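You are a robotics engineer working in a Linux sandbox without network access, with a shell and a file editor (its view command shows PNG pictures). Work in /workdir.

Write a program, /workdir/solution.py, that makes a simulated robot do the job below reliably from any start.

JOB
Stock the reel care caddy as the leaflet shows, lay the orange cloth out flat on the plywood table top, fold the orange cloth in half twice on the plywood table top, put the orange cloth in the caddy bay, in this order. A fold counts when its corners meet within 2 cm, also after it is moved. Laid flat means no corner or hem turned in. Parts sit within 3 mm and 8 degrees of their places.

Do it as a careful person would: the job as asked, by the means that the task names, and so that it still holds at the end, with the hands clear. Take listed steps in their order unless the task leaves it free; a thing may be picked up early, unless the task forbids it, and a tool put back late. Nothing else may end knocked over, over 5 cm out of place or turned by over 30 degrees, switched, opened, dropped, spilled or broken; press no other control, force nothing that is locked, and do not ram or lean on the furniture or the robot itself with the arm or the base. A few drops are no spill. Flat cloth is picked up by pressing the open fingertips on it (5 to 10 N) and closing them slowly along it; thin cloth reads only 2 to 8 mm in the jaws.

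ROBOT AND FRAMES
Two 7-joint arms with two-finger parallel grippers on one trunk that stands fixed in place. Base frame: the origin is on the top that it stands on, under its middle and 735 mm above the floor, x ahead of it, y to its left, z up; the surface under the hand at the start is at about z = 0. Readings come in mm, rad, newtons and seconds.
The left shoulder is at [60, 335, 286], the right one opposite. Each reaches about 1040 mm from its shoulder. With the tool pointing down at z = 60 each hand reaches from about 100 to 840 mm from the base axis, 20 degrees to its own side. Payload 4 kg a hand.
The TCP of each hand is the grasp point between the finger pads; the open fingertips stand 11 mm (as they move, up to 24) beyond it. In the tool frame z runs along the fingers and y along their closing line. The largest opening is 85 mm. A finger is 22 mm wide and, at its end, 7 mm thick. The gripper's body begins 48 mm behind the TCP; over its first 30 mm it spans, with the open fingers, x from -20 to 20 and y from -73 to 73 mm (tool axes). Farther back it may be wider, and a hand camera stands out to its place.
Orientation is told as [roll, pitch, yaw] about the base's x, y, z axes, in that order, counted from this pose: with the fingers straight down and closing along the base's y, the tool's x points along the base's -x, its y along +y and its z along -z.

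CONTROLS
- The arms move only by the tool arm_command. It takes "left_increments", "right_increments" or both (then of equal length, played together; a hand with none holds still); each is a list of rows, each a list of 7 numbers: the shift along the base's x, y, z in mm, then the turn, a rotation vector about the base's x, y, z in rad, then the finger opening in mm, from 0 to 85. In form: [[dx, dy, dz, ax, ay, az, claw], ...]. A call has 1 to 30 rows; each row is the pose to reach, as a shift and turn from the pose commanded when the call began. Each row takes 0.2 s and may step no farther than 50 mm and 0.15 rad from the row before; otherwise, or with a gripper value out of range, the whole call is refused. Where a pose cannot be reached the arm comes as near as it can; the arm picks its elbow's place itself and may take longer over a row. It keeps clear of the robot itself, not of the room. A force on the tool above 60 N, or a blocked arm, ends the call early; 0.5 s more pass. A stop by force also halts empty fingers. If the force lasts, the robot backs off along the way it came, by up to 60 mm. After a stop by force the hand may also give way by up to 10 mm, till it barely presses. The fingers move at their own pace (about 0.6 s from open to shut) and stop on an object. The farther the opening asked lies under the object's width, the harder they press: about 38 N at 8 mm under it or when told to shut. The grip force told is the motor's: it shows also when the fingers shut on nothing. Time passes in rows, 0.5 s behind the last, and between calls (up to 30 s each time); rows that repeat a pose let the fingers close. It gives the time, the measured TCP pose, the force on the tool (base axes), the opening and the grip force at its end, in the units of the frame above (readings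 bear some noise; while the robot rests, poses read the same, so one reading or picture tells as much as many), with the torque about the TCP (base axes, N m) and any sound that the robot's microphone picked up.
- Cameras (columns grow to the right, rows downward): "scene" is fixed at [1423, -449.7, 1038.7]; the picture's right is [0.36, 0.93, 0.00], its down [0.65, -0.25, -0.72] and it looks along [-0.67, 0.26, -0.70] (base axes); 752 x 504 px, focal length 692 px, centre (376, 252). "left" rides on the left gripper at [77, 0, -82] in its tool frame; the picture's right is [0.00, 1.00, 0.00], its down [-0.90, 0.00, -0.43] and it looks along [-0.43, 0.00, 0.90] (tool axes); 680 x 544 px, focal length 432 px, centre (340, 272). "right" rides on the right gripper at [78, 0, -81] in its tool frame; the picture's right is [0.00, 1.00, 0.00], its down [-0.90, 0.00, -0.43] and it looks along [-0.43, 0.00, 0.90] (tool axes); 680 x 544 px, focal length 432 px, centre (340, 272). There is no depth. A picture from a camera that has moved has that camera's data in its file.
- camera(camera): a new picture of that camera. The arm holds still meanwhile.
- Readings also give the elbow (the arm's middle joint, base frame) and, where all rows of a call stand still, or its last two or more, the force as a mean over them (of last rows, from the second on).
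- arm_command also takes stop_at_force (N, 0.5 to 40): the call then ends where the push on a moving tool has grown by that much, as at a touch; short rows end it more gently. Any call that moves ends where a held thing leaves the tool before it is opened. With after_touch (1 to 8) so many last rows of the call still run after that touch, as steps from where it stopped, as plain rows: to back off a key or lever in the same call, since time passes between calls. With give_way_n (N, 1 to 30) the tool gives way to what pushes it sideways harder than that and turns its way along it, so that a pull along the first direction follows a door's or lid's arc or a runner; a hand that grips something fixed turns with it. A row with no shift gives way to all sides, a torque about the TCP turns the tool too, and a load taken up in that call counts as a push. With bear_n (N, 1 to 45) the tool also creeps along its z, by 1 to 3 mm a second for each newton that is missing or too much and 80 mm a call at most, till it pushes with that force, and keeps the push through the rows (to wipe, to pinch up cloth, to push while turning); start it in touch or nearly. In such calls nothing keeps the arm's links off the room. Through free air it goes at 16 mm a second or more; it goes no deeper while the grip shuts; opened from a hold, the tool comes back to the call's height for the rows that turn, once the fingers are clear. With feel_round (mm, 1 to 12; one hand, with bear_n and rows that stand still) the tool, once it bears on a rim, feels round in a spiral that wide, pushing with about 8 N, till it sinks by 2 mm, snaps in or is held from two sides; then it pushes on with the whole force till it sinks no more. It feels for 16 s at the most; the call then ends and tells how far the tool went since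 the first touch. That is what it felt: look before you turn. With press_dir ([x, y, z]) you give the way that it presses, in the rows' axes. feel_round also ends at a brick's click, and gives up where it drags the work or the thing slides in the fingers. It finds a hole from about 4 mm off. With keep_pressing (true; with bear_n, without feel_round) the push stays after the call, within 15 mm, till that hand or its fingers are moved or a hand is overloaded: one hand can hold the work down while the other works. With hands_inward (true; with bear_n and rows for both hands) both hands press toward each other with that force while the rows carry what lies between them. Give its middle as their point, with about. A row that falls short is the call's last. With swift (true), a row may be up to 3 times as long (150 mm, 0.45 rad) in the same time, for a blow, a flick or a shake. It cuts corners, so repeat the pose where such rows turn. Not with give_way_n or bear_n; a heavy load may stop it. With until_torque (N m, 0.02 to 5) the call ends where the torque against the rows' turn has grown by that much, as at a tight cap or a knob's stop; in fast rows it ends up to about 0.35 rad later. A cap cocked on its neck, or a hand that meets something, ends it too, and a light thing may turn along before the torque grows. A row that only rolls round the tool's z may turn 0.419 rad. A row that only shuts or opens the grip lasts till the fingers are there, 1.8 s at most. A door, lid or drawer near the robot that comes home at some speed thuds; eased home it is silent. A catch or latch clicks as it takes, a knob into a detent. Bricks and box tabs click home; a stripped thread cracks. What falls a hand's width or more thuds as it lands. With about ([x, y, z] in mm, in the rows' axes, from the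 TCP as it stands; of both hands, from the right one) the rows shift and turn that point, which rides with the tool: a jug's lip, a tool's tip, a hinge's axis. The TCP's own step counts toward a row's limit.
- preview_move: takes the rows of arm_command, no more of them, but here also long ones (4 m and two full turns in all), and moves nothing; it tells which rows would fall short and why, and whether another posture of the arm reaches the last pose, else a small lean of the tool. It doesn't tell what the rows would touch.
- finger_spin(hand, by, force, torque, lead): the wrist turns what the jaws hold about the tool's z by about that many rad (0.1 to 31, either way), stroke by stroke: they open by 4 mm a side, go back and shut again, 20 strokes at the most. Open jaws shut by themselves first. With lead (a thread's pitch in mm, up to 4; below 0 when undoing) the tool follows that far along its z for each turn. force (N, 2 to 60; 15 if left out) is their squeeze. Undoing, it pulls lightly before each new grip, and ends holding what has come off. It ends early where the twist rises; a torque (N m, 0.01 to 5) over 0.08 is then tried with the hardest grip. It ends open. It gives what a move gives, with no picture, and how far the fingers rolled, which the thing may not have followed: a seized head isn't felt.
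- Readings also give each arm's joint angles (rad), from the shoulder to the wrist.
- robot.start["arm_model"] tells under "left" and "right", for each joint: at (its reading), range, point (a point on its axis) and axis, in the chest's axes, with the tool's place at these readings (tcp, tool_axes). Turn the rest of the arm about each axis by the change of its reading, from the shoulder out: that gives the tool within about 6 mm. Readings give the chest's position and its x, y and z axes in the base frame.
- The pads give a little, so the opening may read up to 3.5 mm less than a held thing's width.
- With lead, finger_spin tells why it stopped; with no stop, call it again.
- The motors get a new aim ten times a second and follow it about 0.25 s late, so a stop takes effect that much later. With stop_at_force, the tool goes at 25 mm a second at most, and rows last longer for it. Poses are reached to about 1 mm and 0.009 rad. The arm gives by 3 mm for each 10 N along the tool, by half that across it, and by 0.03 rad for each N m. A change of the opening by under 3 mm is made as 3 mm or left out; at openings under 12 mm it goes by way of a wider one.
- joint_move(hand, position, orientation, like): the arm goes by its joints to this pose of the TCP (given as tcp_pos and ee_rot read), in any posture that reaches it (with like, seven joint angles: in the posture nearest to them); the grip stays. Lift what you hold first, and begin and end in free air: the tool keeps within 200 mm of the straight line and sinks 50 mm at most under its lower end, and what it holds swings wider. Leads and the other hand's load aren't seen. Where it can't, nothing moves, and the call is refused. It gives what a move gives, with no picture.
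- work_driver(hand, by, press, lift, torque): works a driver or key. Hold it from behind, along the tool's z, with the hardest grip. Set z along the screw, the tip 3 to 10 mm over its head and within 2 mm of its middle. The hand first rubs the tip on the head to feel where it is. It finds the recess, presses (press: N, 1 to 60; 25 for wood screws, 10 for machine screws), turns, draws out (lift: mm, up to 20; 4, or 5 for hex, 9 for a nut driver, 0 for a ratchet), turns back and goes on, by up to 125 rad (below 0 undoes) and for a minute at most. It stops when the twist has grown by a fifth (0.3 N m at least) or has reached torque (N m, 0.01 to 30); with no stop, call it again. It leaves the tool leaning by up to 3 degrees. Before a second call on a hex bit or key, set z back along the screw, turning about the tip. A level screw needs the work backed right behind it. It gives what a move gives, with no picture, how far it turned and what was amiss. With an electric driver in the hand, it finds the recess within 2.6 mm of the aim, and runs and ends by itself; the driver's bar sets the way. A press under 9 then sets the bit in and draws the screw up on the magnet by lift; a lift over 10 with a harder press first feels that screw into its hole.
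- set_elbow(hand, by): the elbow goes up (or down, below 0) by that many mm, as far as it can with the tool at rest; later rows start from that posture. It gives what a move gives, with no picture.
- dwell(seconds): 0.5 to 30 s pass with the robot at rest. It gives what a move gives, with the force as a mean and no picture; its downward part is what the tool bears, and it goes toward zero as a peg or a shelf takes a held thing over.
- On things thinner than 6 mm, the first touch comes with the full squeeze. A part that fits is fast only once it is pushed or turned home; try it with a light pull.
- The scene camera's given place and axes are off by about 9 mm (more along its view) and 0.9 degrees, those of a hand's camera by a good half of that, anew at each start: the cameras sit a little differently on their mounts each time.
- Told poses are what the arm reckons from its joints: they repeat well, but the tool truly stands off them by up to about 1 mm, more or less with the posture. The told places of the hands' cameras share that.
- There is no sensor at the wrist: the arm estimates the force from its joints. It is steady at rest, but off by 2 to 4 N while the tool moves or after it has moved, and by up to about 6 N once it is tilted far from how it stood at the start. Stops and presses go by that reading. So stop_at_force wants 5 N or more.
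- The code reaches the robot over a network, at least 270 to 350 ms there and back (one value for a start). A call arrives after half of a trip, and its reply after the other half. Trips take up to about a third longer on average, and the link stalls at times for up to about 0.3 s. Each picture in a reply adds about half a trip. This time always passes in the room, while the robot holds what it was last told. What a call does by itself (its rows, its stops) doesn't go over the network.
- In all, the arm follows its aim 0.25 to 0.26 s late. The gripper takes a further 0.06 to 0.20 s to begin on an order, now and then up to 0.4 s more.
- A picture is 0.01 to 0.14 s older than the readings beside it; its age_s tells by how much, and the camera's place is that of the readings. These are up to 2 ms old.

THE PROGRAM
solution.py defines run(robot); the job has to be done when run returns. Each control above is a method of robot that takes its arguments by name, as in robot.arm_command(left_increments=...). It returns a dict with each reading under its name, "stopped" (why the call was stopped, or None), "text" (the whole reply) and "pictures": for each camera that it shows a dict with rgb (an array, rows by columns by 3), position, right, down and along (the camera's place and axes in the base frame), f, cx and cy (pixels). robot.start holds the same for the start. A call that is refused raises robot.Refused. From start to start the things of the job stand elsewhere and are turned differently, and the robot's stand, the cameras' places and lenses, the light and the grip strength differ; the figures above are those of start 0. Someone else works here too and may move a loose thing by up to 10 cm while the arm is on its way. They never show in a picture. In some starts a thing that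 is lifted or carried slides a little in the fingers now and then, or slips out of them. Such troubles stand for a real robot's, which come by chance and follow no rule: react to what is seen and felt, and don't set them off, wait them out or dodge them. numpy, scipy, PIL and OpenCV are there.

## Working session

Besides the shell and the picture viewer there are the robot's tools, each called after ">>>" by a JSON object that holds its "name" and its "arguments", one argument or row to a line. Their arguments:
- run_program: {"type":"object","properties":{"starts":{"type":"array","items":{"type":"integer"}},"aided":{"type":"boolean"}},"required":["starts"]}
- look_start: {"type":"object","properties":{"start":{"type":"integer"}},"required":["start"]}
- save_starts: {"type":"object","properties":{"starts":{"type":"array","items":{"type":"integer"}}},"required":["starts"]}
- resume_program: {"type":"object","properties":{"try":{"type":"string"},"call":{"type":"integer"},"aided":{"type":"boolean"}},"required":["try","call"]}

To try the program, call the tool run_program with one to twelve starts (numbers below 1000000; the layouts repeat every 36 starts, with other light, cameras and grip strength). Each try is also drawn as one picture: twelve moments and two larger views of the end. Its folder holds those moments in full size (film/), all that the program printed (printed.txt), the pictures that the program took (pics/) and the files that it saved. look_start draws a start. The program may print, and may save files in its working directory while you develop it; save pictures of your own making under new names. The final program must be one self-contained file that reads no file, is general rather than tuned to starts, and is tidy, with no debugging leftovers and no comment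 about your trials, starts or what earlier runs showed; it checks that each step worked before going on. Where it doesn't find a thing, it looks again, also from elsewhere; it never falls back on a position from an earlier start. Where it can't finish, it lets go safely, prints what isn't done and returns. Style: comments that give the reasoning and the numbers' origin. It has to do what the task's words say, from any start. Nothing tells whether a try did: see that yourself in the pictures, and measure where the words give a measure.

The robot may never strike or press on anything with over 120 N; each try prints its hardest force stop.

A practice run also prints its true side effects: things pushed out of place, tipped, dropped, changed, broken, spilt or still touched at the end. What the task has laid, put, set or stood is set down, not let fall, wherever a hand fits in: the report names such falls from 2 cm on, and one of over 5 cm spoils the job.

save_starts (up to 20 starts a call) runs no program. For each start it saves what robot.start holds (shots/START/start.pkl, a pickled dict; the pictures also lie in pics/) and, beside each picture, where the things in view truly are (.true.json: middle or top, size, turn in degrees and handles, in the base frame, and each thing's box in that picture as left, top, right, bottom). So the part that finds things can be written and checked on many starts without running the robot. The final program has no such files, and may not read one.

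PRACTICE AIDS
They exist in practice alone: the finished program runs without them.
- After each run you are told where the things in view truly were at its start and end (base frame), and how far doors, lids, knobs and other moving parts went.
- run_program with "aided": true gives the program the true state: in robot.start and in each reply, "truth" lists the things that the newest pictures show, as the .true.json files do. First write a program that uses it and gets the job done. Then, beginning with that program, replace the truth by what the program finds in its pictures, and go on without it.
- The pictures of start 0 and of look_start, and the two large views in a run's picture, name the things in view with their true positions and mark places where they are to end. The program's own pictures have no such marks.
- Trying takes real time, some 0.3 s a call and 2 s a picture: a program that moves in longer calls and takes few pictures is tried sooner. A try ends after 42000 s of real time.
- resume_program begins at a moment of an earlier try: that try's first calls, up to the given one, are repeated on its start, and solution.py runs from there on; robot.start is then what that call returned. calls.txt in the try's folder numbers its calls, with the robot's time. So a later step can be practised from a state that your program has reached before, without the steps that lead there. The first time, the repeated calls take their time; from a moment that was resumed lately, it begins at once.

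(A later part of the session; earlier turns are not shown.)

```bash
cd /workdir; cat src/70_outline.py src/82_spread.py; cat dev/x8.py dev/hook.py
```

```text
# -------------------------------------------------------------------- seeing the cloth

SIDE = 310.0            # the cloth's side, measured as it lies flat

# A point of the outline: the way into the cloth there, and how much it is like a true corner.
Corner = namedtuple("Corner", "point inward score")


def crossing(a, b):
    """Where two level lines, each (point, direction, ...), meet."""
    return a[0] + a[1] * np.cross(b[0] - a[0], b[1])[2] / (np.cross(a[1], b[1])[2] + 1e-9)


def border_of(quad, count):
    return np.concatenate([np.linspace(a, b, count, endpoint=False)
                           for a, b in zip(quad, np.roll(quad, -1, 0))])


class Outline:
    """The cloth as it lies, seen from above at one cell a millimetre."""

    def __init__(self, cells, mask, whole):
        self.origin, self.whole, self.area = cells[0, 0], whole, float(mask.sum())
        self.centre = cells[mask].mean(0)
        self.depth = distance_transform_edt(mask) - distance_transform_edt(~mask)
        border = cv2.findContours(mask.astype(np.uint8), cv2.RETR_EXTERNAL,
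                                  cv2.CHAIN_APPROX_NONE)[0][0][::-1, 0]
        border = gaussian_filter1d(cells[border[:, 1], border[:, 0]], 1.5, axis=0, mode="wrap")
        length = np.cumsum(np.linalg.norm(border - np.roll(border, 1, 0), axis=1))
        steps = np.arange(length[0], length[-1], 1.0)
        # Counterclockwise, a point each millimetre.
        self.border = np.column_stack([np.interp(steps, length, c) for c in border.T])

    def inside(self, points):
        """How far the points lie inside the outline."""
        index = (points - self.origin)[..., 1::-1]
        return map_coordinates(self.depth, index.reshape(-1, 2).T, order=1,
                               mode="nearest").reshape(index.shape[:-1])

    def corners(self):
        """The outline's tips. A true corner is sharp and square, between straight hems; or it
        ends a narrow point of bunched cloth, while a fold makes a wide one."""
        border, found = self.border, []
        before, after = (unit(s * (np.roll(border, -s * 22, 0) - border)) for s in (-1, 1))
        bend = np.arctan2(np.cross(before, after)[:, 2], (before * after).sum(1))
        for i in np.flatnonzero((bend > 0.45) & (bend == maximum_filter1d(bend, 45, mode="wrap"))):
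            a, b = (fit_line(border.take(i + s * np.arange(5, 38), 0, mode="wrap")) for s in (-1, 1))
            misfit = [np.arcsin(a[1] @ b[1]) / 0.3, max(a[2], b[2]) / 1.5,
                      dist(crossing(a, b), border[i]) / 8]
            arms = unit(border.take([i - 70, i + 70], 0, mode="wrap") - border[i])
            spread = np.arctan2(np.cross(arms[1], arms[0])[2], arms[0] @ arms[1]) % (2 * np.pi)
            found.append(Corner(border[i], unit(a[1] + b[1]),
                                1 / (1 + np.square(misfit).sum()) - 0.35 * (spread - np.pi / 2)))
        return found

    def quad(self):
        """The four-cornered figure that fits the outline, counterclockwise."""
        box = cv2.boxPoints(cv2.minAreaRect(self.border[:, :2].astype(np.float32)))
        quad = np.array([at(p, self.origin[2]) for p in box])
        for _ in range(2):
            lines = []
            for a, b in zip(quad, np.roll(quad, -1, 0)):
                marks = np.linspace(a, b, 50)[4:-4]
                nearest = np.linalg.norm(marks[:, None] - self.border, axis=2).argmin(1)
                lines.append(fit_line(self.border[nearest]))
            quad = np.array([crossing(lines[k - 1], lines[k]) for k in range(4)])
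        return quad

    def hems_lie_out(self):
        """Whether the outline is a square of the cloth's size, apart from its corners."""
        quad = self.quad()
        sides = np.linalg.norm(quad - np.roll(quad, -1, 0), axis=1)
        hems = border_of(quad, 10).reshape(4, 10, 3)[:, 2:-1]
        return (np.abs(sides - SIDE).max() < 15 and abs(dist(*quad[::2]) - dist(*quad[1::2])) < 45
                and self.inside(hems).min() > -10)

    def turned_in(self):
        """(point, inward, shortfall) of the corners that are turned in.

        A corner that merely curls up is still pointed. The smallest one that can be turned in has
        legs of 20 mm: it falls 14 mm short, and is 28 mm wide where it ends.
        """
        quad, faults = self.quad(), []
        for corner in quad:
            inward = unit(quad.mean(0) - corner)
            cells = to_base([*corner[:2], heading(inward)], grid((35, 0), (50, 30), 1, 0))
            widths = (self.inside(cells) > 0).sum(0)
            first = (widths[:-4] > 0).argmax()
            if first - 15 > 12 or widths[first + 4] > 22:
                faults.append((corner, inward, first - 15))
        return faults

    def is_flat(self):
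        return self.whole and self.hems_lie_out() and not self.turned_in()

    def excess(self, long, short):
        """By how much the outline is longer, wider and more askew than a rectangle of that size."""
        quad = self.quad()
        sides = np.linalg.norm(quad - np.roll(quad, -1, 0), axis=1)
        sides = np.roll(sides, int(sides[::2].sum() < sides[1::2].sum()))
        return np.append(sides - [long, short] * 2, (dist(quad[0], quad[2]) - dist(quad[1], quad[3])) / 2)


def box_corners(low, high):
    return np.array(list(itertools.product(*zip(low, high))), float)


def see_cloth(bench, hand, view, centre, least=0.08):
    """The largest patch on the table that is much redder than the plywood, or None."""
    cells = grid(centre, (400, 400), 1.0, min(floor_under(bench.frame(), at(centre, 0)), BAY_Z) + 2)
    pixels = view.project(cells)

    def behind(box):
        covered = np.zeros(view.grey.shape, np.float32)
        hull = view.project(to_base(bench.caddy[hand], box_corners(box[0] - 2, box[1] + 2)))
        cv2.fillConvexPoly(covered, cv2.convexHull(hull.clip(-9999, 9999).astype(np.int32)), 1.0)
        return view.sample(covered, pixels) > 0.5

    room, seen, caddy = bench.room_at(cells), view.sees(pixels), behind(WALLS)
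    table = seen & (room > 10) & ~caddy
    if table.sum() < 2.5 * least * SIDE ** 2:
        return None
    tones = view.sample(view.tones(bench.white[hand]), pixels)
    red, yellow, _ = np.moveaxis(tones - np.percentile(tones[table], 25, axis=0), -1, 0)
    # The cloth is 0.33 redder than the plywood; its border is half way up. The caddy's wood is
    # as red, but only 0.15 yellower where the cloth is 0.45.
    mask = ((red > 0.18) & seen & ~behind(RACK)
            & np.where(caddy, cv2.GaussianBlur(yellow, (0, 0), 1.5) > 0.32, room > -30))
    mask = cv2.morphologyEx(mask.astype(np.uint8), cv2.MORPH_OPEN, np.ones((3, 3), np.uint8))
    labels = cv2.connectedComponents(mask, connectivity=4)[1]
    mask = binary_fill_holes(labels == np.bincount(labels[(mask > 0) & ((room > 0) | caddy)],
                                                   minlength=2).argmax())
    if not least < mask.sum() / SIDE ** 2 < 1.5:
        return None
    rim = cv2.dilate(mask.astype(np.uint8), np.ones((5, 5), np.uint8)) > 0
    whole = seen[rim].all() and not (rim[[0, -1]].any() or rim[:, [0, -1]].any())
    return Outline(cells, mask, whole)


# ----------------------------------------------------------------- spreading the cloth

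PATIENCE = 2400.0       # seconds after which no new attempt is begun


class Spreading(Handling):
    """Lays the cloth out flat, where it can be taken up for the first fold."""

    def __init__(self, rig, bench):
        super().__init__(rig, bench)
        self.doubled = False  # whether it lies bent back along the line that it last hung from
        self.chance = np.random.default_rng(0)   # so that a choice that fails isn't repeated

        def next_pinch(quad, share):
            costs = [least_cost(hem_pinches(bench, hem), 8) for hem in each_hem(quad)]
            return share * costs[2] + (1 - share) * min(costs)

        # It is best taken by the opposite hem next; above all if it was turned over, which leaves
        # the held hem doubled.
        self.lanes = {flip: Lanes(bench, SPREAD, functools.partial(next_pinch, share=share))
                      for flip, share in ((False, 0.4), (True, 1.0))}

    def stretch(self, hold, widest):
        """Move the hands apart till the cloth between them is taut, but no wider than that."""
        rig, along = self.rig, toward(hold.heading)
        for _ in range(8):
            hold.span = widest
            rig.move({hand: [pose] for hand, pose in hold.poses(hold.middle, hold.heading, 0).items()},
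                     22, stop_at_force=6)
            hold.span = dist(*(fingertip(rig.pose(hand)) for hand in HANDS))
            pull = (rig.force("left") - rig.force("right")) @ along / 2
            if pull > 2.5 or hold.span > widest - 5 or not all(map(self.holding, HANDS)):
                break
        hold.span -= 4 + 2 * max(pull, 0)   # the arms give by about 1 mm a newton each

    def lay(self, hold, way, lane):
        """Follow the way that Hold.way_to gave, or its end; its last five places are the lane."""
        self.carry(hold, way[:-4])
        self.lower(hold, way[-4:-2] if self.doubled else way[-4:])
        self.spot, self.held = laid_quad(lane, SPREAD).mean(0), lane

    def was_held(self, point):
        """Whether the cloth has just hung from the hem that lies there."""
        return self.held is not None and (point - self.held.middle) @ self.held.trail < 70

    def staleness(self, a, b):
        """What speaks against these tips because the cloth has just hung from them."""
        near = sum(self.was_held(tip.point) for tip in (a, b))
        return 0.8 * near if self.doubled else 0.6 * (near == 2)

    def lane_for(self, hold, flip):
        return self.lanes[flip].best(hold, lambda lane: 8 * abs(hold.turns_over(lane) - (2 * flip - 1)))

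    def spread_plans(self, outline, flip):
        """Ways to hang the cloth from two tips, best first: neighbouring true corners are best.
        It is to be laid with its other face up if flip."""
        pairs, plans = [], []
        for a, b in itertools.combinations(outline.corners(), 2):
            apart = dist(a.point, b.point) / SIDE
            merit = (a.score + b.score + 0.7 * min(apart, 1) - 8 * max(apart - 1.03, 0)
                     - 3 * max(0.85 * np.sqrt(outline.area) / SIDE - apart, 0))
            pairs += [(self.chance.normal(0, 0.07) + self.staleness(a, b) * (not flip) - merit, a, b)] * (apart > 0.4)
        for flaw, a, b in cheapest(pairs):
            if flaw + 0.15 > least_cost(plans, np.inf):
                break
            ends = [corner_spots(outline, a, b.point, PINCH_INSET), corner_spots(outline, b, a.point, PINCH_INSET)]
            for cost, poses in pinch_pairs(self.bench, ends, 2):
                hold = HemHold(poses, outline.centre)
                hold.span = max(hold.span - PINCH, SPREAD.span)
                extra, lane, way = self.lane_for(hold, flip)
                if lane:
                    plans.append((flaw + 0.1 * cost + 0.05 * extra, poses, lane, way))
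        return cheapest(plans)

    def spread(self, outline, flip):
        """Hang the cloth from two pinches, stretch it and lay it down."""
        plans = self.spread_plans(outline, flip)
        if not plans:
            self.drag(outline)
            return
        _, poses, lane, way = plans[0]
        hold = self.pinch(poses, functools.partial(HemHold, centre=outline.centre))
        if hold is None:
            return
        if hold.span < SPREAD.span - 20:   # the way was planned for hands that far apart
            pinched, hold.middle = {hand: [self.rig.pose(hand)] for hand in HANDS}, way[0][0]
            self.stretch(hold, SPREAD.span)
            if hold.span < SPREAD.span - 20:
                _, lane, way = self.lane_for(hold, flip)
            if lane is None:
                self.rig.move(pinched, 22)
                self.smooth_out(HANDS)
                self.drag(self.look())
                return
        easiest = min(range(2, len(way) - 4), key=lambda k: max(
            dist(way[k][0], shoulder) for shoulder in SHOULDER.values()))
        self.carry(hold, way[:easiest + 1])
        if all(map(self.holding, HANDS)):
            self.stretch(hold, 1.3 * SIDE)
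        # Held by opposite corners it is wider than planned; it must then sag to fit the lane.
        while hold.span > SPREAD.span + 40 and not (
                hold.can_follow(self.bench, way[easiest:]) and self.bench.cloth_room(
                    lane.middle + np.outer([-1, 1], toward(lane.heading)) * (hold.span / 2 + 50)).min() > 15):
            hold.span -= 30
        self.doubled = hold.turns_over(lane) >= 0.5
        self.lay(hold, way[easiest:], lane)
        if self.doubled:
            self.let_slip(hold, lane)
        else:
            self.smooth_out(HANDS)

    def let_slip(self, hold, lane):
        """Let go of a hem that is bent back over the cloth, so that it falls forward."""
        stations = [(hold.poses(lane.middle + lane.trail * back + UP * up, hold.heading, 0), opening)
                    for back, up, opening in ((45, 30, 0), (35, 26, 24), (20, 20, 24), (-10, 14, 24), (-10, 90, 24))]
        self.rig.move({hand: [changed(poses[hand], opening=opening) for poses, opening in stations]
                       for hand in HANDS}, 12)

    def drag(self, outline):
        """With one hand, hang the cloth from a tip and lay it where both arms reach it."""
        options = [(cost - 3 * corner.score, hand, pose) for corner in outline.corners() for hand in HANDS
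                   for cost, pose in pinch_poses(self.bench, hand, corner_spots(
                       outline, corner, outline.centre, 15))[:2]]
        for _, hand, pose in cheapest(options, 8):
            _, lane, way = self.lanes[False].best(Hold({hand: pose}))
            if lane:
                hold, self.doubled = self.pinch({hand: pose}), False
                if hold:
                    self.lay(hold, way, lane)
                    self.withdraw([hand], PINCH)
                return
        raise Trouble("the cloth lies where no hand can pinch it")

    def sweep(self, corner, inward, shortfall):
        """Brush a corner outward. A tip that only stands up is then pressed flat; on a corner
        that is tucked under, that would set the crease."""
        self.stroke(at(corner + inward * (2 * shortfall + 30), 6), at(corner + inward * 9, 4),
                    -4 * inward if shortfall < 14 else None)

    def faults(self, outline):
        """The corners that are turned in, of cloth that is open enough to tell them."""
        if self.doubled and outline.area > 0.78 * SIDE ** 2:
            return [fault for fault in outline.turned_in() if not self.was_held(fault[0])]
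        return outline.turned_in() if outline.hems_lie_out() else []

    def tidy(self, outline):
        """Brush out the corners that are turned in, while that helps; gives the outline then."""
        earlier = np.inf
        while True:
            faults = self.faults(outline)
            total = sum(shortfall + 10 for *_, shortfall in faults)
            if not 0 < total < earlier - 6:
                return outline
            for fault in faults:
                self.sweep(*fault)
            outline, earlier = self.look(), total

    def flatten(self, anew):
        """Spread the cloth till it lies flat, at least once if anew; gives its outline then."""
        misses = 0
        while self.rig.read["clock"] < PATIENCE:
            outline = self.look() if anew else self.tidy(self.look())
            if outline.is_flat() and not anew:
                return outline
            # What brushing doesn't turn out is tucked under. A tuck may fall open as it hangs;
            # a small one that hasn't done so keeps its crease, and must be brought to the top.
            creased = any(shortfall < 22 and not self.was_held(point)
                          for point, _, shortfall in self.faults(outline))
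            misses = 0 if self.doubled else misses + (outline.area > 0.86 * SIDE ** 2)
            self.spread(outline, not self.doubled and (creased or misses > 3))
            anew = False
        raise Trouble("the cloth doesn't come to lie flat")


import json
def ev(kind, **k):
    print('EV', json.dumps(dict(kind=kind, n=PROXY.n, t=round(RIG.read['clock']), **k), default=lambda x: np.round(x, 2).tolist()))
def cloth_now():
    t = PROXY.truth.get('orange cloth') or {}
    return dict(own=t.get('own_corners'), open=t.get('lies_open'), top=t.get('top_z'))
class TimeUp(BaseException): pass
LIMIT = 1100
def wrapm(owner, name, after, before=None):
    f = owner[name] if isinstance(owner, dict) else getattr(owner, name)
    def g(*a, **k):
        if before: before(*a, **k)
        r = f(*a, **k)
        try: after(r, *a, **k)
        except Exception: traceback.print_exc(file=sys.stdout)
        return r
    owner.__setitem__(name, g) if isinstance(owner, dict) else setattr(owner, name, g)
def in_time(*a, **k):
    if RIG.read['clock'] > LIMIT: raise TimeUp()
_ri = Rig.__init__
def _rinit(self, robot):
    global RIG
    RIG = self; _ri(self, robot)
Rig.__init__ = _rinit
wrapm(Handling, 'look', lambda ol, *a, **k: ev('look', area=ol.area / SIDE ** 2, whole=bool(ol.whole), quad=ol.quad()[:, :2], **cloth_now()))
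def _plans(r, self, outline, flip):
    if r: c, poses, lane, way = r[0]; over = HemHold(poses, outline.centre).turns_over(lane); print("NOTE spread", round(c, 2), [(fingertip(q)[:2].round(), round(np.degrees(wrap(q[3] - Hold(poses).heading - np.pi / 2, np.pi)))) for q in poses.values()], lane, "over %.1f" % over)
wrapm(Spreading, 'spread_plans', _plans, in_time)
wrapm(Spreading, 'drag', lambda r, *a: print('NOTE drag'))
wrapm(Spreading, 'stretch', lambda r, s, hold, *a: print('NOTE stretch', round(hold.span), a))
wrapm(Spreading, 'sweep', lambda r, s, p, inward, short: print("NOTE sweep", p[:2].round(), short))
wrapm(Spreading, 'tidy', lambda r, *a: ev('tidied', says=bool(r.is_flat()), faults=[(f[0][:2], f[2]) for f in a[0].faults(r)], **cloth_now()))
wrapm(Handling, 'pinch', lambda r, s, poses, *a: print('NOTE pinch', bool(r), [round(RIG.width(h), 1) for h in poses], [q.round(2).tolist() for q in poses.values()]))
wrapm(Handling, 'slide', lambda r, *a: print('NOTE slid', r and (r[0][:, :2].round().tolist(), round(r[1], 2))))
wrapm(Folding, 'pat', lambda r, s, q, n: print('NOTE pat', n))
def _carried(r, s, hold, places):
    if isinstance(hold, HemHold): print('NOTE landing', [RIG.pose(h).round(2).tolist() for h in HANDS])
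    if isinstance(hold, RidgeHold):
        RIG.robot.camera(camera='scene'); ev('landed', lane=[*places[-1][0][:2], places[-1][1]], w=[RIG.width(h) for h in HANDS], **cloth_now())
wrapm(Handling, 'lower', _carried)
def _follow(s, ways, step):
    if len(ways) == 1 and step == 18: print('NOTE clamped', RIG.width(next(iter(ways))))
wrapm(Handling, 'follow', lambda *a: None, _follow)
wrapm(Spreading, 'spread', lambda r, s, ol, flip: print('NOTE laid', flip, s.doubled))
wrapm(Folding, 'to_the_edge', lambda r, s, *a: print('NOTE edge', r and (s.bench.overhang(r[0][:2]), r[1], r[2][-1], r[3][-1]), s.bench.edge))
wrapm(Folding, 'by_the_faces', lambda r, *a: print('NOTE faces', r))
wrapm(globals(), 'well_folded', lambda r, ol, L, *a: ev('folded', ok=bool(r), L=L, excess=ol.excess(L, SIDE / 2), area=ol.area / SIDE ** 2, **cloth_now()))
wrapm(Folding, 'first_fold', lambda r, *a: ev('fold1', ok=bool(r)))
wrapm(Folding, 'second_fold', lambda r, *a: ev('fold2', ok=bool(r)))
wrapm(Folding, 'stow', lambda r, *a: ev('stowed', ok=bool(r), **cloth_now()))
wrapm(Bench, 'follow_caddy', lambda r, *a: print('follow_caddy', r))
def dev_run(robot):
    rig, steps = Rig(robot), list(STEPS); bench = survey(rig); ev('surveyed')
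    try: Stocking(rig, bench).stock(); ev('stocked')
    except Exception: traceback.print_exc(file=sys.stdout); ev('stockfail'); let_go_safely(rig)
    save_state(rig, bench)
    try: put_cloth_away(rig, bench, steps); ev('done')
    except TimeUp: ev('timeup')
    finally: save_state(rig, bench, 'state_end.pkl')
    travel_both(rig, bench, {hand: parking(hand) for hand in HANDS})


# ======================= dev harness
import sys, os, time, pickle, traceback
np.set_printoptions(precision=2, suppress=True, linewidth=200)
class _Proxy:
    def __init__(s, robot):
        s.r, s.start, s.Refused, s.n, s.np, s.t0 = robot, robot.start, robot.Refused, 0, 0, time.time(); s.truth = {}
        s.keep(robot.start)
    def keep(s, rep):
        for t in rep.get('truth') or []: s.truth[t['name']] = t
    def __getattr__(s, name):
        f = getattr(s.r, name)
        def call(**kw):
            s.n += 1
            try: rep = f(**kw)
            except s.Refused as e:
                print('  #REFUSED', name, e); s.n -= 1; raise
            s.keep(rep)
            if name == 'camera':
                cam = kw['camera']; s.last = rep['pictures'][cam]; pic = dict(s.last); s.np += 1
                pic['truth'] = rep.get('truth'); pic['cam'] = cam; pic['read'] = {k: v for k, v in rep.items() if k not in ('pictures', 'truth')}
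                pic['rgb'] = cv2.imencode('.jpg', np.ascontiguousarray(pic['rgb']), [1, 97, cv2.IMWRITE_JPEG_SAMPLING_FACTOR, 0x111111])[1]
                pickle.dump(pic, open('c%03d.pkl' % s.n, 'wb')); print('  #%d picture %s' % (s.n, cam))
            elif name != 'preview_move':
                hands = [h for h in HANDS if h + '_increments' in kw or kw.get('hand') == h] or []
                opts = {k: v for k, v in kw.items() if 'increments' not in k and k not in ('hand', 'position', 'orientation', 'like')}
                o = '  #%d %.0fs/%.0fr %s %s' % (s.n, rep.get('clock', 0), time.time() - s.t0, name if name != 'arm_command' else '', opts or '')
                for h in hands:
                    o += ' | %s %s F%s w%.1f g%.0f q3,5,6,7 %s ez%d' % (h[0], np.round(rep[h + '_tcp_pos'], 1), np.round(rep[h + '_force']).astype(int), rep[h + '_gripper_width'], rep[h + '_grip_force'], np.round(np.array(rep[h + '_joint angles'])[[2, 4, 5, 6]], 1), rep[h + '_elbow'][2])
                if rep.get('stopped'): o += ' STOP: ' + rep['stopped'][:110]
                for l in rep.get('text', '').split('\n'):
                    if any(w in l.lower() for w in ('sound', 'heard', 'thud', 'short', 'felt', 'note')): o += ' TXT: ' + l[:160]
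                print(o)
            return rep
        return call
_run = run
def run(robot):
    global PROXY
    out = sys.stdout; sys.stdout = open('log.txt', 'w', buffering=1); PROXY = _Proxy(robot)
    try: (dev_run if 'dev_run' in globals() else _run)(PROXY)
    except Exception:
        traceback.print_exc(file=sys.stdout); print(traceback.format_exc()[-300:], file=out)
    sys.stdout = out
def save_state(rig, bench, name='state.pkl'):
    pickle.dump(dict(mount=rig.mount, bench=vars(bench)), open(name, 'wb'))
def load_state(rig, path):
    d = pickle.load(open(path, 'rb')); rig.mount = d['mount']; bench = Bench(); vars(bench).update(d['bench']); return bench
_survey = survey
def survey(rig):
    bench = _survey(rig); save_state(rig, bench)
    print('survey', bench.caddy, bench.leaflet, rig.mount)
    return bench
def _show(x):
    if isinstance(x, Sighting): return 'S(%s %s %.2f)' % (np.round(x.foot, 1), np.round(x.axis, 2), x.score)
    if isinstance(x, Part): return x.name
    if isinstance(x, (float, np.floating)): return '%.2f' % x
    if isinstance(x, (tuple, list)): return '(' + ', '.join(map(_show, x[:6])) + ')'
    if isinstance(x, np.ndarray): return str(np.round(x, 2)) if x.size < 13 else 'arr'
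    if isinstance(x, (str, int, bool, np.bool_, type(None))): return str(x)
    return '.'
def trace(owner, name, args=True):
    f = owner[name] if isinstance(owner, dict) else getattr(owner, name)
    def g(*a, **k):
        t = time.process_time(); r = f(*a, **k)
        print('%s(%s) -> %s [%.1fs]' % (name, ', '.join(x for x in map(_show, a) if x not in ('.', 'arr')) if args else '', _show(r), time.process_time() - t)); return r
    owner.__setitem__(name, g) if isinstance(owner, dict) else setattr(owner, name, g)
for _n in ('find_in_grip', 'fit_freely', 'find_standing', 'find_lying', 'in_its_hole'): trace(globals(), _n)
for _n in ('take', 'insert', 'stand_at'): trace(Stocking, _n)
_fr = fit_rack
def fit_rack(view, pose, free_height=False):
    r = _fr(view, pose, free_height); print('fit_rack %.2f' % r[0], np.round((r[1] - pose) * [1, 1, 100], 2)); return r
```

```bash
cd /workdir; python3 dev/ev2.py '053_start*' | cut -c1-900
```

```text
053_start1: stocked@358 30 s 49 s 96 FLAT@489#185 50 [ok [6,-4,-1,-3,0] G[28,31]] fold1+#216 sl 51 26 [ok [3,2,2,-1,1] G29] fold2+#253 sl 27 sl 27 24 [ok [5,-12,-3,4,4] G94] stowed+#295 done@766
053_start4: stocked@315 24 s 45 s 75 s 96 w 96 s 98 FLAT@554#221 51 [BAD [13,2,6,0,1] G[13,41]] fold1-#247 51 s 95 FLAT@669#267 52 [BAD [-9,-7,14,23,-2] G[5,64]] fold1-#291 52 s 92 s 97 FLAT@831#330 sl 96 fold1-#337 96 w 98 F 85 s 97 FLAT@974#381 50 [BAD [6,-4,9,1,-1] G[4,25]] fold1-#407 50 s 47 timeup@1111
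053_start5: stocked@334 33 s 43 MISS s 44 MISS s 45 s 82 s 82 s 96 w w 98 w w 96 w 95 s 98 w 98 F 79 s 85 s 92 s 93 s 96 w 99 F 82 w 84 MISS F 83 w 83 timeup@1127
053_start7: stocked@304 30 s 45 s 46 s 83 s 79 s 81 s 86 s 97 w 98 FLAT@722#278 sl 98 50 [BAD [2,-1,1,4,0] G[6,28]] fold1-#315 50 s 48 s 53 s 56 s 59 s 96 FLAT@1100#416 sl 95 49 [ok [8,-2,-1,0,0] G[18,45]] fold1+#448 sl 49 27 [ok [3,2,9,2,0] G38] fold2+#474 sl 27 sl 26 26 [ok [7,4,-4,-5,1] G48] stowed+#507 done@1341
053_start8: stocked@345 24 s 65 slip s 47 slip MISS s 47 49 DRAG s 43 s 47 s 74 74 DRAG s 38 s 41 s 92 s 96 w 96 w 96 FLAT@984#370 51 [ok [3,4,9,-4,0] G[14,29]] fold1+#398 sl 50 26 [ok [5,8,8,1,4] G13] fold2+#428 sl 25 26 [ok [9,-4,7,1,1] G24] stowed+#454 done@1221
053_start12: stocked@314 28 s 61 s 80 80 DRAG s 35 s 71 s 78 s 97 FLAT@671#268 52 [ok [11,-1,5,7,1] G[9,15]] fold1+#292 sl 51 sl 52 27 [ok [7,7,6,3,3] G38] fold2+#328 sl 27 25 [BAD [6,-5,9,6,-5] G54] stowed-#354 25 DRAG s 44 s 65 s 86 s 85 timeup@1124
053_start14: stocked@304 24 s 65 s 97 FLAT@438#191 50 [ok [13,-1,0,0,2] G[7,7]] fold1+#216 sl 51 sl 51 26 [ok [2,2,7,0,-1] G14] fold2+#250 sl 27 25 [ok [7,0,-4,-11,0] G12] stowed+#276 done@661
053_start16: stocked@312 30 s 55 s 80 s 98 FLAT@476#202 50 [ok [6,4,2,2,-1] G[5,11]] fold1+#227 sl 51 26 [ok [8,2,7,3,2] G18] fold2+#257 sl 26 24 [BAD [-3,-14,14,-12,1] G14] stowed-#283 24 22 DRAG s 17 20 DRAG s 36 s 42 slip MISS s 43 s 56 s 60 s 89 timeup@1123
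053_start18: slip stocked@327 30 s 55 s 96 w 98 FLAT@458#194 52 [ok [6,5,11,0,-2] G[6,6]] fold1+#217 sl 51 sl 52 27 [ok [3,2,11,6,0] G29] fold2+#253 sl 27 26 [ok [5,-2,5,0,-2] G30] stowed+#281 done@692
053_start20: slip stocked@368 21 s 50 s 69 MISS s 72 s 83 s 81 s 97 FLAT@684#271 50 [ok [3,3,4,3,-3] G[5,12]] fold1+#296 sl 50 27 [ok [12,2,1,1,-2] G13] fold2+#325 sl 27 26 [ok [7,-4,-2,4,-5] G15] stowed+#351 done@898
053_start21: stocked@336 26 s 59 s 82 s 86 s 96 FLAT@558#229 51 [ok [9,3,6,0,2] G[7,8]] fold1+#254 sl 50 27 [ok [5,2,4,-1,0] G11] fold2+#283 sl 26 27 [ok [4,-1,2,5,-2] G11] stowed+#309 done@770
053_start33: stocked@363 31 DRAG s 36 s 50 s 54 s 98 FLAT@618#236 52 [ok [3,2,10,0,1] G[5,10]] fold1+#260 sl 53 sl 53 27 [ok [5,0,4,4,0] G17] fold2+#295 sl 26 sl 26 25 [ok [9,5,-3,0,2] G21] stowed+#327 done@859
```

```bash
cd /workdir; cat dev/cg.py dev/load.py dev/ev2.py; cat src/20_view.py
```

```text
"""cg.py globs: close crops of the loose corners after each fold, with the true corners"""
exec(open('/workdir/dev/load.py').read())
import json
ims=[]; S=190; H=38
def crop(d,e,idx,label):
    v,pic,b=view_of(d,e['n']); o=np.array(e['own']); c=o[idx].mean(0); hd=heading(o.mean(0)*0+pic_c(pic)-c)
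    cells=to_base([*c[:2],hd-np.pi/4],grid((10,10),(H,H),2*H/S,e['z']))[:S,:S]; im=np.ascontiguousarray(v.sample(v.rgb,v.project(cells)))
    for k in idx:
        x,y=((from_base([*c[:2],hd-np.pi/4],o[k])[:2]-10+H)*S/(2*H)).astype(int).tolist(); cv2.circle(im,(x,y),2,(0,0,255),-1); cv2.putText(im,'%d'%o[k,2],(x+4,y+4),0,0.38,(0,0,255),1)
    D=np.linalg.norm(o[idx][:,None]-o[idx],axis=2).max()
    cv2.putText(im,'%s %s G%d'%(d[6:8]+'_'+d[14:],label,D),(2,S-5),0,0.42,(255,255,255),1); return im
def pic_c(p): return np.array([x for x in p['truth'] if x['name']=='orange cloth'][0]['centre'],float)
for g in sys.argv[1:]:
  for d in sorted(glob.glob('runs/'+g),key=lambda d:int(d.split('start')[-1])):
    row=[]
    for l in open(d+'/log.txt'):
        if l.startswith('EV '):
            e=json.loads(l[3:])
            if e['kind']=='folded' and e.get('own'):
                o=np.array(e['own']); e['z']=3 if len(row)<3 else 11
                if e['L']>200:
                    k=1 if dist(o[0],o[1])<dist(o[0],o[3]) else 3; row=[crop(d,e,[0,k],'f1'),crop(d,e,[2,4-k],'f1')]
                elif len(row)>=2: row.append(crop(d,e,[0,1,2,3],'f2' if len(row)==2 else 'bay'))
    if len(row)>=3: ims+=(row+[row[0]*0])[:4]
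cols=8
while len(ims)%cols: ims.append(ims[0]*0)
cv2.imwrite('tmp/v.jpg',np.vstack([np.hstack(ims[k:k+cols]) for k in range(0,len(ims),cols)])[...,::-1],[1,90])
import glob,pickle,time,os,sys
for f in sorted(glob.glob('/workdir/src/[1-8]*.py')): exec(compile(open(f).read(),f,'exec'))
np.set_printoptions(precision=2,suppress=True,linewidth=190)
def pic_of(path):
    p=pickle.load(open(path,'rb'))
    if p['rgb'].ndim<3: p['rgb']=cv2.imdecode(p['rgb'],1)
    return p
def state_of(d):
    s=pickle.load(open(d+'/state.pkl','rb')); b=Bench(); vars(b).update(s['bench']); return s['mount'],b
def view_of(d,n):
    m,b=state_of(d); p=pic_of(f'{d}/c{n:03d}.pkl'); return View(p,m.get(p['cam'],np.zeros(6))),p,b
sys.path.insert(0,'/workdir/dev')
from mont import mont
"""compact story of each run"""
import sys,json,glob,numpy as np
def gaps(o): o=np.array(o); D=np.linalg.norm(o[:,None]-o,axis=2); return sorted(int(D[i,j]) for i in range(4) for j in range(i))
def show(d):
    line=[d[14:]+':']
    for l in open(d+'/log.txt'):
        s=None
        if l.startswith('EV '):
            e=json.loads(l[3:]); k=e['kind']; o=e.get('own')
            if k=='look': s='%d'%(100*(e['open'] if o else e['area']))+('#%d'%e['n'] if '-n' in sys.argv else '')
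            elif k=='tidied': s='FLAT@%d#%d'%(e['t'],e['n']) if e['says'] else None
            elif k=='folded': s='[%s %s%s]'%('ok' if e['ok'] else 'BAD',np.round(e['excess']).astype(int).tolist(),' G%s'%gaps(o)[:2] if o and e['L']>200 else ' G%s'%gaps(o)[-1] if o else '')
            elif k in('stocked','done','timeup','stockfail'): s='%s@%d'%(k,e['t'])
            elif 'ok' in e: s='%s%s#%d'%(k,'+' if e['ok'] else '-',e['n'])
        elif l.startswith('NOTE'):
            w=l.split()
            s={'sweep':'w','slid':'sl','drag':'DRAG'}.get(w[1])
            if w[1]=='laid': s='F' if w[3]=='True' else 's'
            if w[1]=='pinch' and w[2]=='False': s='MISS'
            if w[1]=='stretch' and '-s' in sys.argv: s='(%s)'%w[2]
        elif 'Trouble' in l[:25] or 'Error' in l[:25] or 'REFUSED' in l or 'passed its limit' in l or 'blocked' in l: s='!!'+l.split()[0]
        elif 'left the tool' in l: s='slip'
        if s: line.append(s)
    print(' '.join(line).replace(', ',','))
for a in sys.argv[1:]:
    if a[0]!='-':
        for d in sorted(glob.glob('/workdir/runs/'+a),key=lambda d:int(d.split('start')[-1])): show(d)
# ---------------------------------------------------------------------------- pictures

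class View:
    """One picture of a hand camera. mount (shift, turn) corrects the camera's told place."""

    def __init__(self, picture, mount):
        self.rgb, self.f = picture["rgb"], picture["f"]
        self.middle = np.array([picture["cx"], picture["cy"]]) - 0.5
        axes = np.column_stack([picture[k] for k in ("right", "down", "along")])
        self.told = np.array(picture["position"], float), Rot.from_matrix(axes).as_matrix()
        self.place(mount)
        # In logarithms, light and colour cast are offsets and drop out of differences.
        self.log = np.log(cv2.GaussianBlur(self.rgb.astype(np.float32), (0, 0), 0.8) + 6)
        self.grey = self.log.mean(2)
        self.slopes = [cv2.Sobel(self.log, cv2.CV_32F, *order) / 8 for order in ((1, 0), (0, 1))]

    def place(self, mount):
        p, R = self.told
        self.p, self.R = p + R @ mount[:3], R @ Rot.from_rotvec(mount[3:]).as_matrix()
        return self

    def project(self, points):
        q = (np.asarray(points, float) - self.p) @ self.R
        return self.middle + self.f * q[..., :2] / np.maximum(q[..., 2:], 1e-3)

    def on_level(self, pixels, z):
        """Where the rays through these pixels meet the level z."""
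        flat = (np.asarray(pixels, float) - self.middle) / self.f
        ray = np.concatenate([flat, np.ones(flat.shape[:-1] + (1,))], -1) @ self.R.T
        return self.p + ray * (z - self.p[2]) / ray[..., 2:]

    def sees(self, pixels):
        """False outside the picture and behind the wide-open fingers and the palm."""
        u, v = pixels[..., 0], pixels[..., 1]
        height, width = self.grey.shape
        side, low = np.abs(u - self.middle[0]) / self.f, (v - self.middle[1]) / self.f
        fingers = (low > 0.07) & (side > 0.24) & (side < 0.43 + low) | (low > 0.58)
        return (u > 3) & (u < width - 4) & (v > 3) & (v < height - 4) & ~fingers

    def sample(self, image, pixels):
        flat = pixels.reshape(-1, 2).astype(np.float32)
        rows = np.resize(flat, (len(flat) // 1000 + 1, 1000, 2))   # remap wants a table
        out = cv2.remap(image, rows, None, cv2.INTER_LINEAR, borderMode=cv2.BORDER_REPLICATE)
        out = out.reshape((-1,) + image.shape[2:])[:len(flat)]
        return out.reshape(pixels.shape[:-1] + image.shape[2:])

    def tones(self, reference):
        """Red over green, green over blue and brightness, each against a reference colour."""
        r, g, b = cv2.split(self.log - reference.astype(np.float32))
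        return cv2.merge([r - g, g - b, (r + g + b) / 3])
```

```bash
cd /workdir; cat > dev/pz.py <<'E'
"""heights of the corners at each look after FLAT"""
import sys,json,glob,numpy as np
for a in sys.argv[1:]:
  for d in sorted(glob.glob('/workdir/runs/'+a),key=lambda d:int(d.split('start')[-1])):
    print(d[14:]); last=None; on=False
    for l in open(d+'/log.txt'):
        if l.startswith('EV '):
            e=json.loads(l[3:])
            if e['kind']=='tidied' and e['says']: on=True
            if on and e.get('own') and e['kind'] in('look','landed','tidied'):
                o=np.array(e['own']); D=np.linalg.norm(o[:,None,:2]-o[:,:2],axis=2)
                g=sorted(int(D[i,j]) for i in range(4) for j in range(i) if D[i,j]<120)
                print('   %s#%d z%s top%s xy%s'%(e['kind'][:4],e['n'],o[:,2].round().astype(int).tolist(),e['top'],g),end='')
            if 'ok' in e and not e['ok']: on=False; print(' BAD')
        elif on and l.startswith('NOTE'):
            w=l.split()
            if w[1] in('pat','clamped'): print('\n  ',w[1],w[2][:4],end='')
    print()
E
python3 dev/pz.py 053_start18 053_start33 053_start1 053_start7 053_start12 053_start8 053_start14 053_start16 053_start20 053_start21| cut -c1-330
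```

```text
053_start18
   tidi#194 z[1, 21, 1, 1] top21.0 xy[]   land#206 z[1, 1, 2, 1] top23.0 xy[5, 6]   land#213 z[1, 1, 2, 2] top23.0 xy[5, 6]   look#217 z[1, 1, 2, 2] top17.0 xy[6, 6]
   pat 2   look#235 z[1, 0, 2, 2] top13.0 xy[5, 8]   look#242 z[1, -1, 1, 2] top13.0 xy[6, 8]
   clamped 2.3   look#253 z[1, 24, 4, 2] top24.0 xy[4, 5, 9, 12, 14, 18]
   pat 1   look#267 z[1, 22, 4, 2] top22.0 xy[4, 5, 9, 12, 14, 18]
   clamped 3.9   look#281 z[9, 34, 15, 12] top34.0 xy[2, 5, 7, 12, 13, 18]
053_start33
   tidi#236 z[1, 1, 1, 7] top9.0 xy[]   land#248 z[2, 2, 2, 1] top26.0 xy[8, 38]   land#255 z[2, 2, 2, 1] top26.0 xy[6, 10]   look#260 z[2, 2, 2, 1] top13.0 xy[5, 10]
   pat 2   look#277 z[2, 2, 3, 1] top12.0 xy[5, 9]   look#284 z[2, 2, 0, -2] top12.0 xy[5, 10]
   clamped 2.3   look#295 z[3, 4, 5, 19] top19.0 xy[4, 4, 5, 7, 8, 8]
   pat 1   look#309 z[2, 3, 5, 19] top19.0 xy[3, 4, 5, 7, 7, 8]   look#316 z[2, 3, 5, 19] top19.0 xy[3, 4, 5, 7, 7, 8]
   clamped 4.0   look#327 z[10, 11, 13, 27] top31.0 xy[4, 7, 8, 9, 11, 13]
053_start1
   tidi#185 z[1, 6, 1, 1] top13.0 xy[]   land#200 z[1, 1, 1, 1] top23.0 xy[31, 31]   land#210 z[1, 1, 1, 1] top23.0 xy[27, 31]   look#216 z[1, 1, 1, 1] top9.0 xy[28, 31]
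   pat 2   look#240 z[1, -2, -4, 1] top9.0 xy[28, 31]
   clamped 2.5   look#253 z[1, 26, 6, 1] top26.0 xy[7, 13, 14, 16, 28, 28]
   pat 1   look#272 z[1, 22, 3, -3] top22.0 xy[2, 6, 6, 25, 27, 28]   look#282 z[1, 22, 3, -3] top22.0 xy[3, 7, 7, 24, 27, 27]
   clamped 4.0   look#295 z[9, 23, 10, 9] top36.0 xy[7, 8, 13, 88, 93, 94]
053_start7
   tidi#278 z[4, 17, 9, 1] top17.0 xy[]   look#285 z[4, 17, 8, 1] top17.0 xy[]   land#299 z[1, 22, 10, 4] top24.0 xy[3, 17]   land#307 z[1, 29, 9, 3] top29.0 xy[3, 12]   look#315 z[1, 27, 10, 4] top27.0 xy[3, 12] BAD
 BAD
   tidi#416 z[16, 14, 1, 1] top18.0 xy[]   look#423 z[16, 13, 1, 1] top18.0 xy[]   land#436 z[19, 1, 1, 3] top26.0 xy[7, 46]   land#443 z[18, 1, 2, 3] top26.0 xy[8, 46]   look#448 z[18, 1, 3, 3] top22.0 xy[7, 45]
   pat 2   look#463 z[13, -5, 3, 3] top17.0 xy[5, 44]
   clamped 2.3   look#474 z[10, 29, 3, 3] top29.0 xy[4, 10, 12, 27, 38, 38]
   pat 1   look#488 z[-7, 14, 1, 4] top25.0 xy[5, 9, 14, 44, 48, 50]   look#495 z[-7, 14, 1, 4] top25.0 xy[4, 9, 13, 43, 48, 49]
   clamped 4.0   look#507 z[13, 40, 9, 11] top40.0 xy[4, 6, 9, 39, 45, 48]
053_start12
   tidi#268 z[1, 14, 4, 15] top15.0 xy[]   land#280 z[4, 12, 7, 1] top33.0 xy[17, 17]   land#287 z[3, 16, 7, 1] top26.0 xy[7, 9]   look#292 z[3, 16, 7, 1] top18.0 xy[7, 8]
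   pat 2   look#310 z[-4, 13, 6, 1] top17.0 xy[5, 8]   look#317 z[-6, 14, 6, 1] top17.0 xy[6, 7]
   clamped 2.4   look#328 z[14, 4, 6, 1] top22.0 xy[2, 4, 5, 32, 36, 38]
   pat 1   look#342 z[4, 5, 5, 1] top18.0 xy[5, 5, 8, 34, 40, 40]
   clamped 4.1   look#354 z[16, 12, 16, 9] top27.0 xy[5, 5, 5, 49, 50, 54] BAD
 BAD

053_start8
   tidi#370 z[9, 18, 3, 1] top18.0 xy[]   land#385 z[4, 22, 1, 1] top23.0 xy[21, 22]   land#394 z[7, 21, 1, 1] top23.0 xy[13, 21]   look#398 z[8, 21, 1, 1] top21.0 xy[13, 21]
   pat 2   look#417 z[9, 22, 1, 2] top22.0 xy[9, 21]
   clamped 3.1   look#428 z[6, 9, 1, 12] top22.0 xy[6, 6, 7, 11, 11, 12]
   pat 1   look#442 z[2, 6, 1, 10] top24.0 xy[6, 7, 10, 11, 12, 12]
   clamped 4.4   look#454 z[15, 21, 9, 20] top35.0 xy[8, 13, 13, 15, 17, 21]
053_start14
   tidi#191 z[1, 1, 1, 1] top13.0 xy[]   land#204 z[3, 1, 4, 5] top28.0 xy[6, 8]   land#211 z[4, 1, 5, 5] top28.0 xy[7, 7]   look#216 z[4, 1, 5, 5] top14.0 xy[7, 7]
   pat 2   look#232 z[4, 0, 5, 5] top15.0 xy[7, 7]   look#239 z[1, 0, 5, 5] top15.0 xy[8, 8]
   clamped 2.4   look#250 z[4, 6, 2, 3] top16.0 xy[5, 5, 6, 7, 13, 13]
   pat 1   look#264 z[3, 6, 1, 2] top15.0 xy[4, 6, 6, 8, 14, 14]
   clamped 4.0   look#276 z[11, 15, 9, 11] top36.0 xy[4, 5, 7, 8, 10, 12]
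053_start16
   tidi#202 z[3, 13, 1, 1] top13.0 xy[]   land#215 z[1, 1, 3, 2] top27.0 xy[5, 9]   land#222 z[1, 1, 4, 2] top27.0 xy[5, 12]   look#227 z[1, 1, 4, 2] top19.0 xy[5, 10]
   pat 2   look#246 z[-8, 1, 4, 0] top19.0 xy[3, 10]
   clamped 2.4   look#257 z[5, 1, 3, 3] top22.0 xy[2, 7, 9, 11, 16, 18]
   pat 1   look#272 z[5, 1, 3, 3] top22.0 xy[2, 8, 10, 10, 16, 18]
   clamped 3.7   look#283 z[15, 9, 12, 13] top32.0 xy[2, 4, 5, 12, 12, 14] BAD
 BAD

053_start20
   tidi#271 z[7, 3, 1, 4] top11.0 xy[]   land#284 z[8, 1, 1, 6] top25.0 xy[2, 16]   land#291 z[7, 1, 1, 6] top26.0 xy[2, 12]   look#296 z[6, 1, 1, 6] top23.0 xy[2, 11]
   pat 2   look#314 z[5, -8, 1, 5] top18.0 xy[3, 12]
   clamped 2.5   look#325 z[2, 9, 1, 3] top25.0 xy[3, 5, 6, 7, 7, 11]
   pat 1   look#340 z[2, 8, 1, 3] top26.0 xy[3, 6, 6, 7, 8, 12]
   clamped 3.7   look#351 z[12, 17, 9, 10] top30.0 xy[1, 3, 4, 12, 13, 13]
053_start21
   tidi#229 z[1, 12, 1, 1] top14.0 xy[]   land#242 z[1, 1, 3, 1] top27.0 xy[6, 13]   land#249 z[1, 1, 3, 1] top27.0 xy[8, 12]   look#254 z[1, 1, 3, 1] top15.0 xy[7, 8]
   pat 2   look#272 z[-8, 1, 2, -1] top14.0 xy[5, 7]
   clamped 2.6   look#283 z[10, 1, 3, 11] top22.0 xy[1, 5, 5, 6, 6, 7]
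   pat 1   look#297 z[9, 1, 2, 9] top22.0 xy[2, 5, 6, 6, 7, 8]
   clamped 3.8   look#309 z[19, 9, 14, 20] top25.0 xy[1, 5, 6, 7, 7, 7]
```

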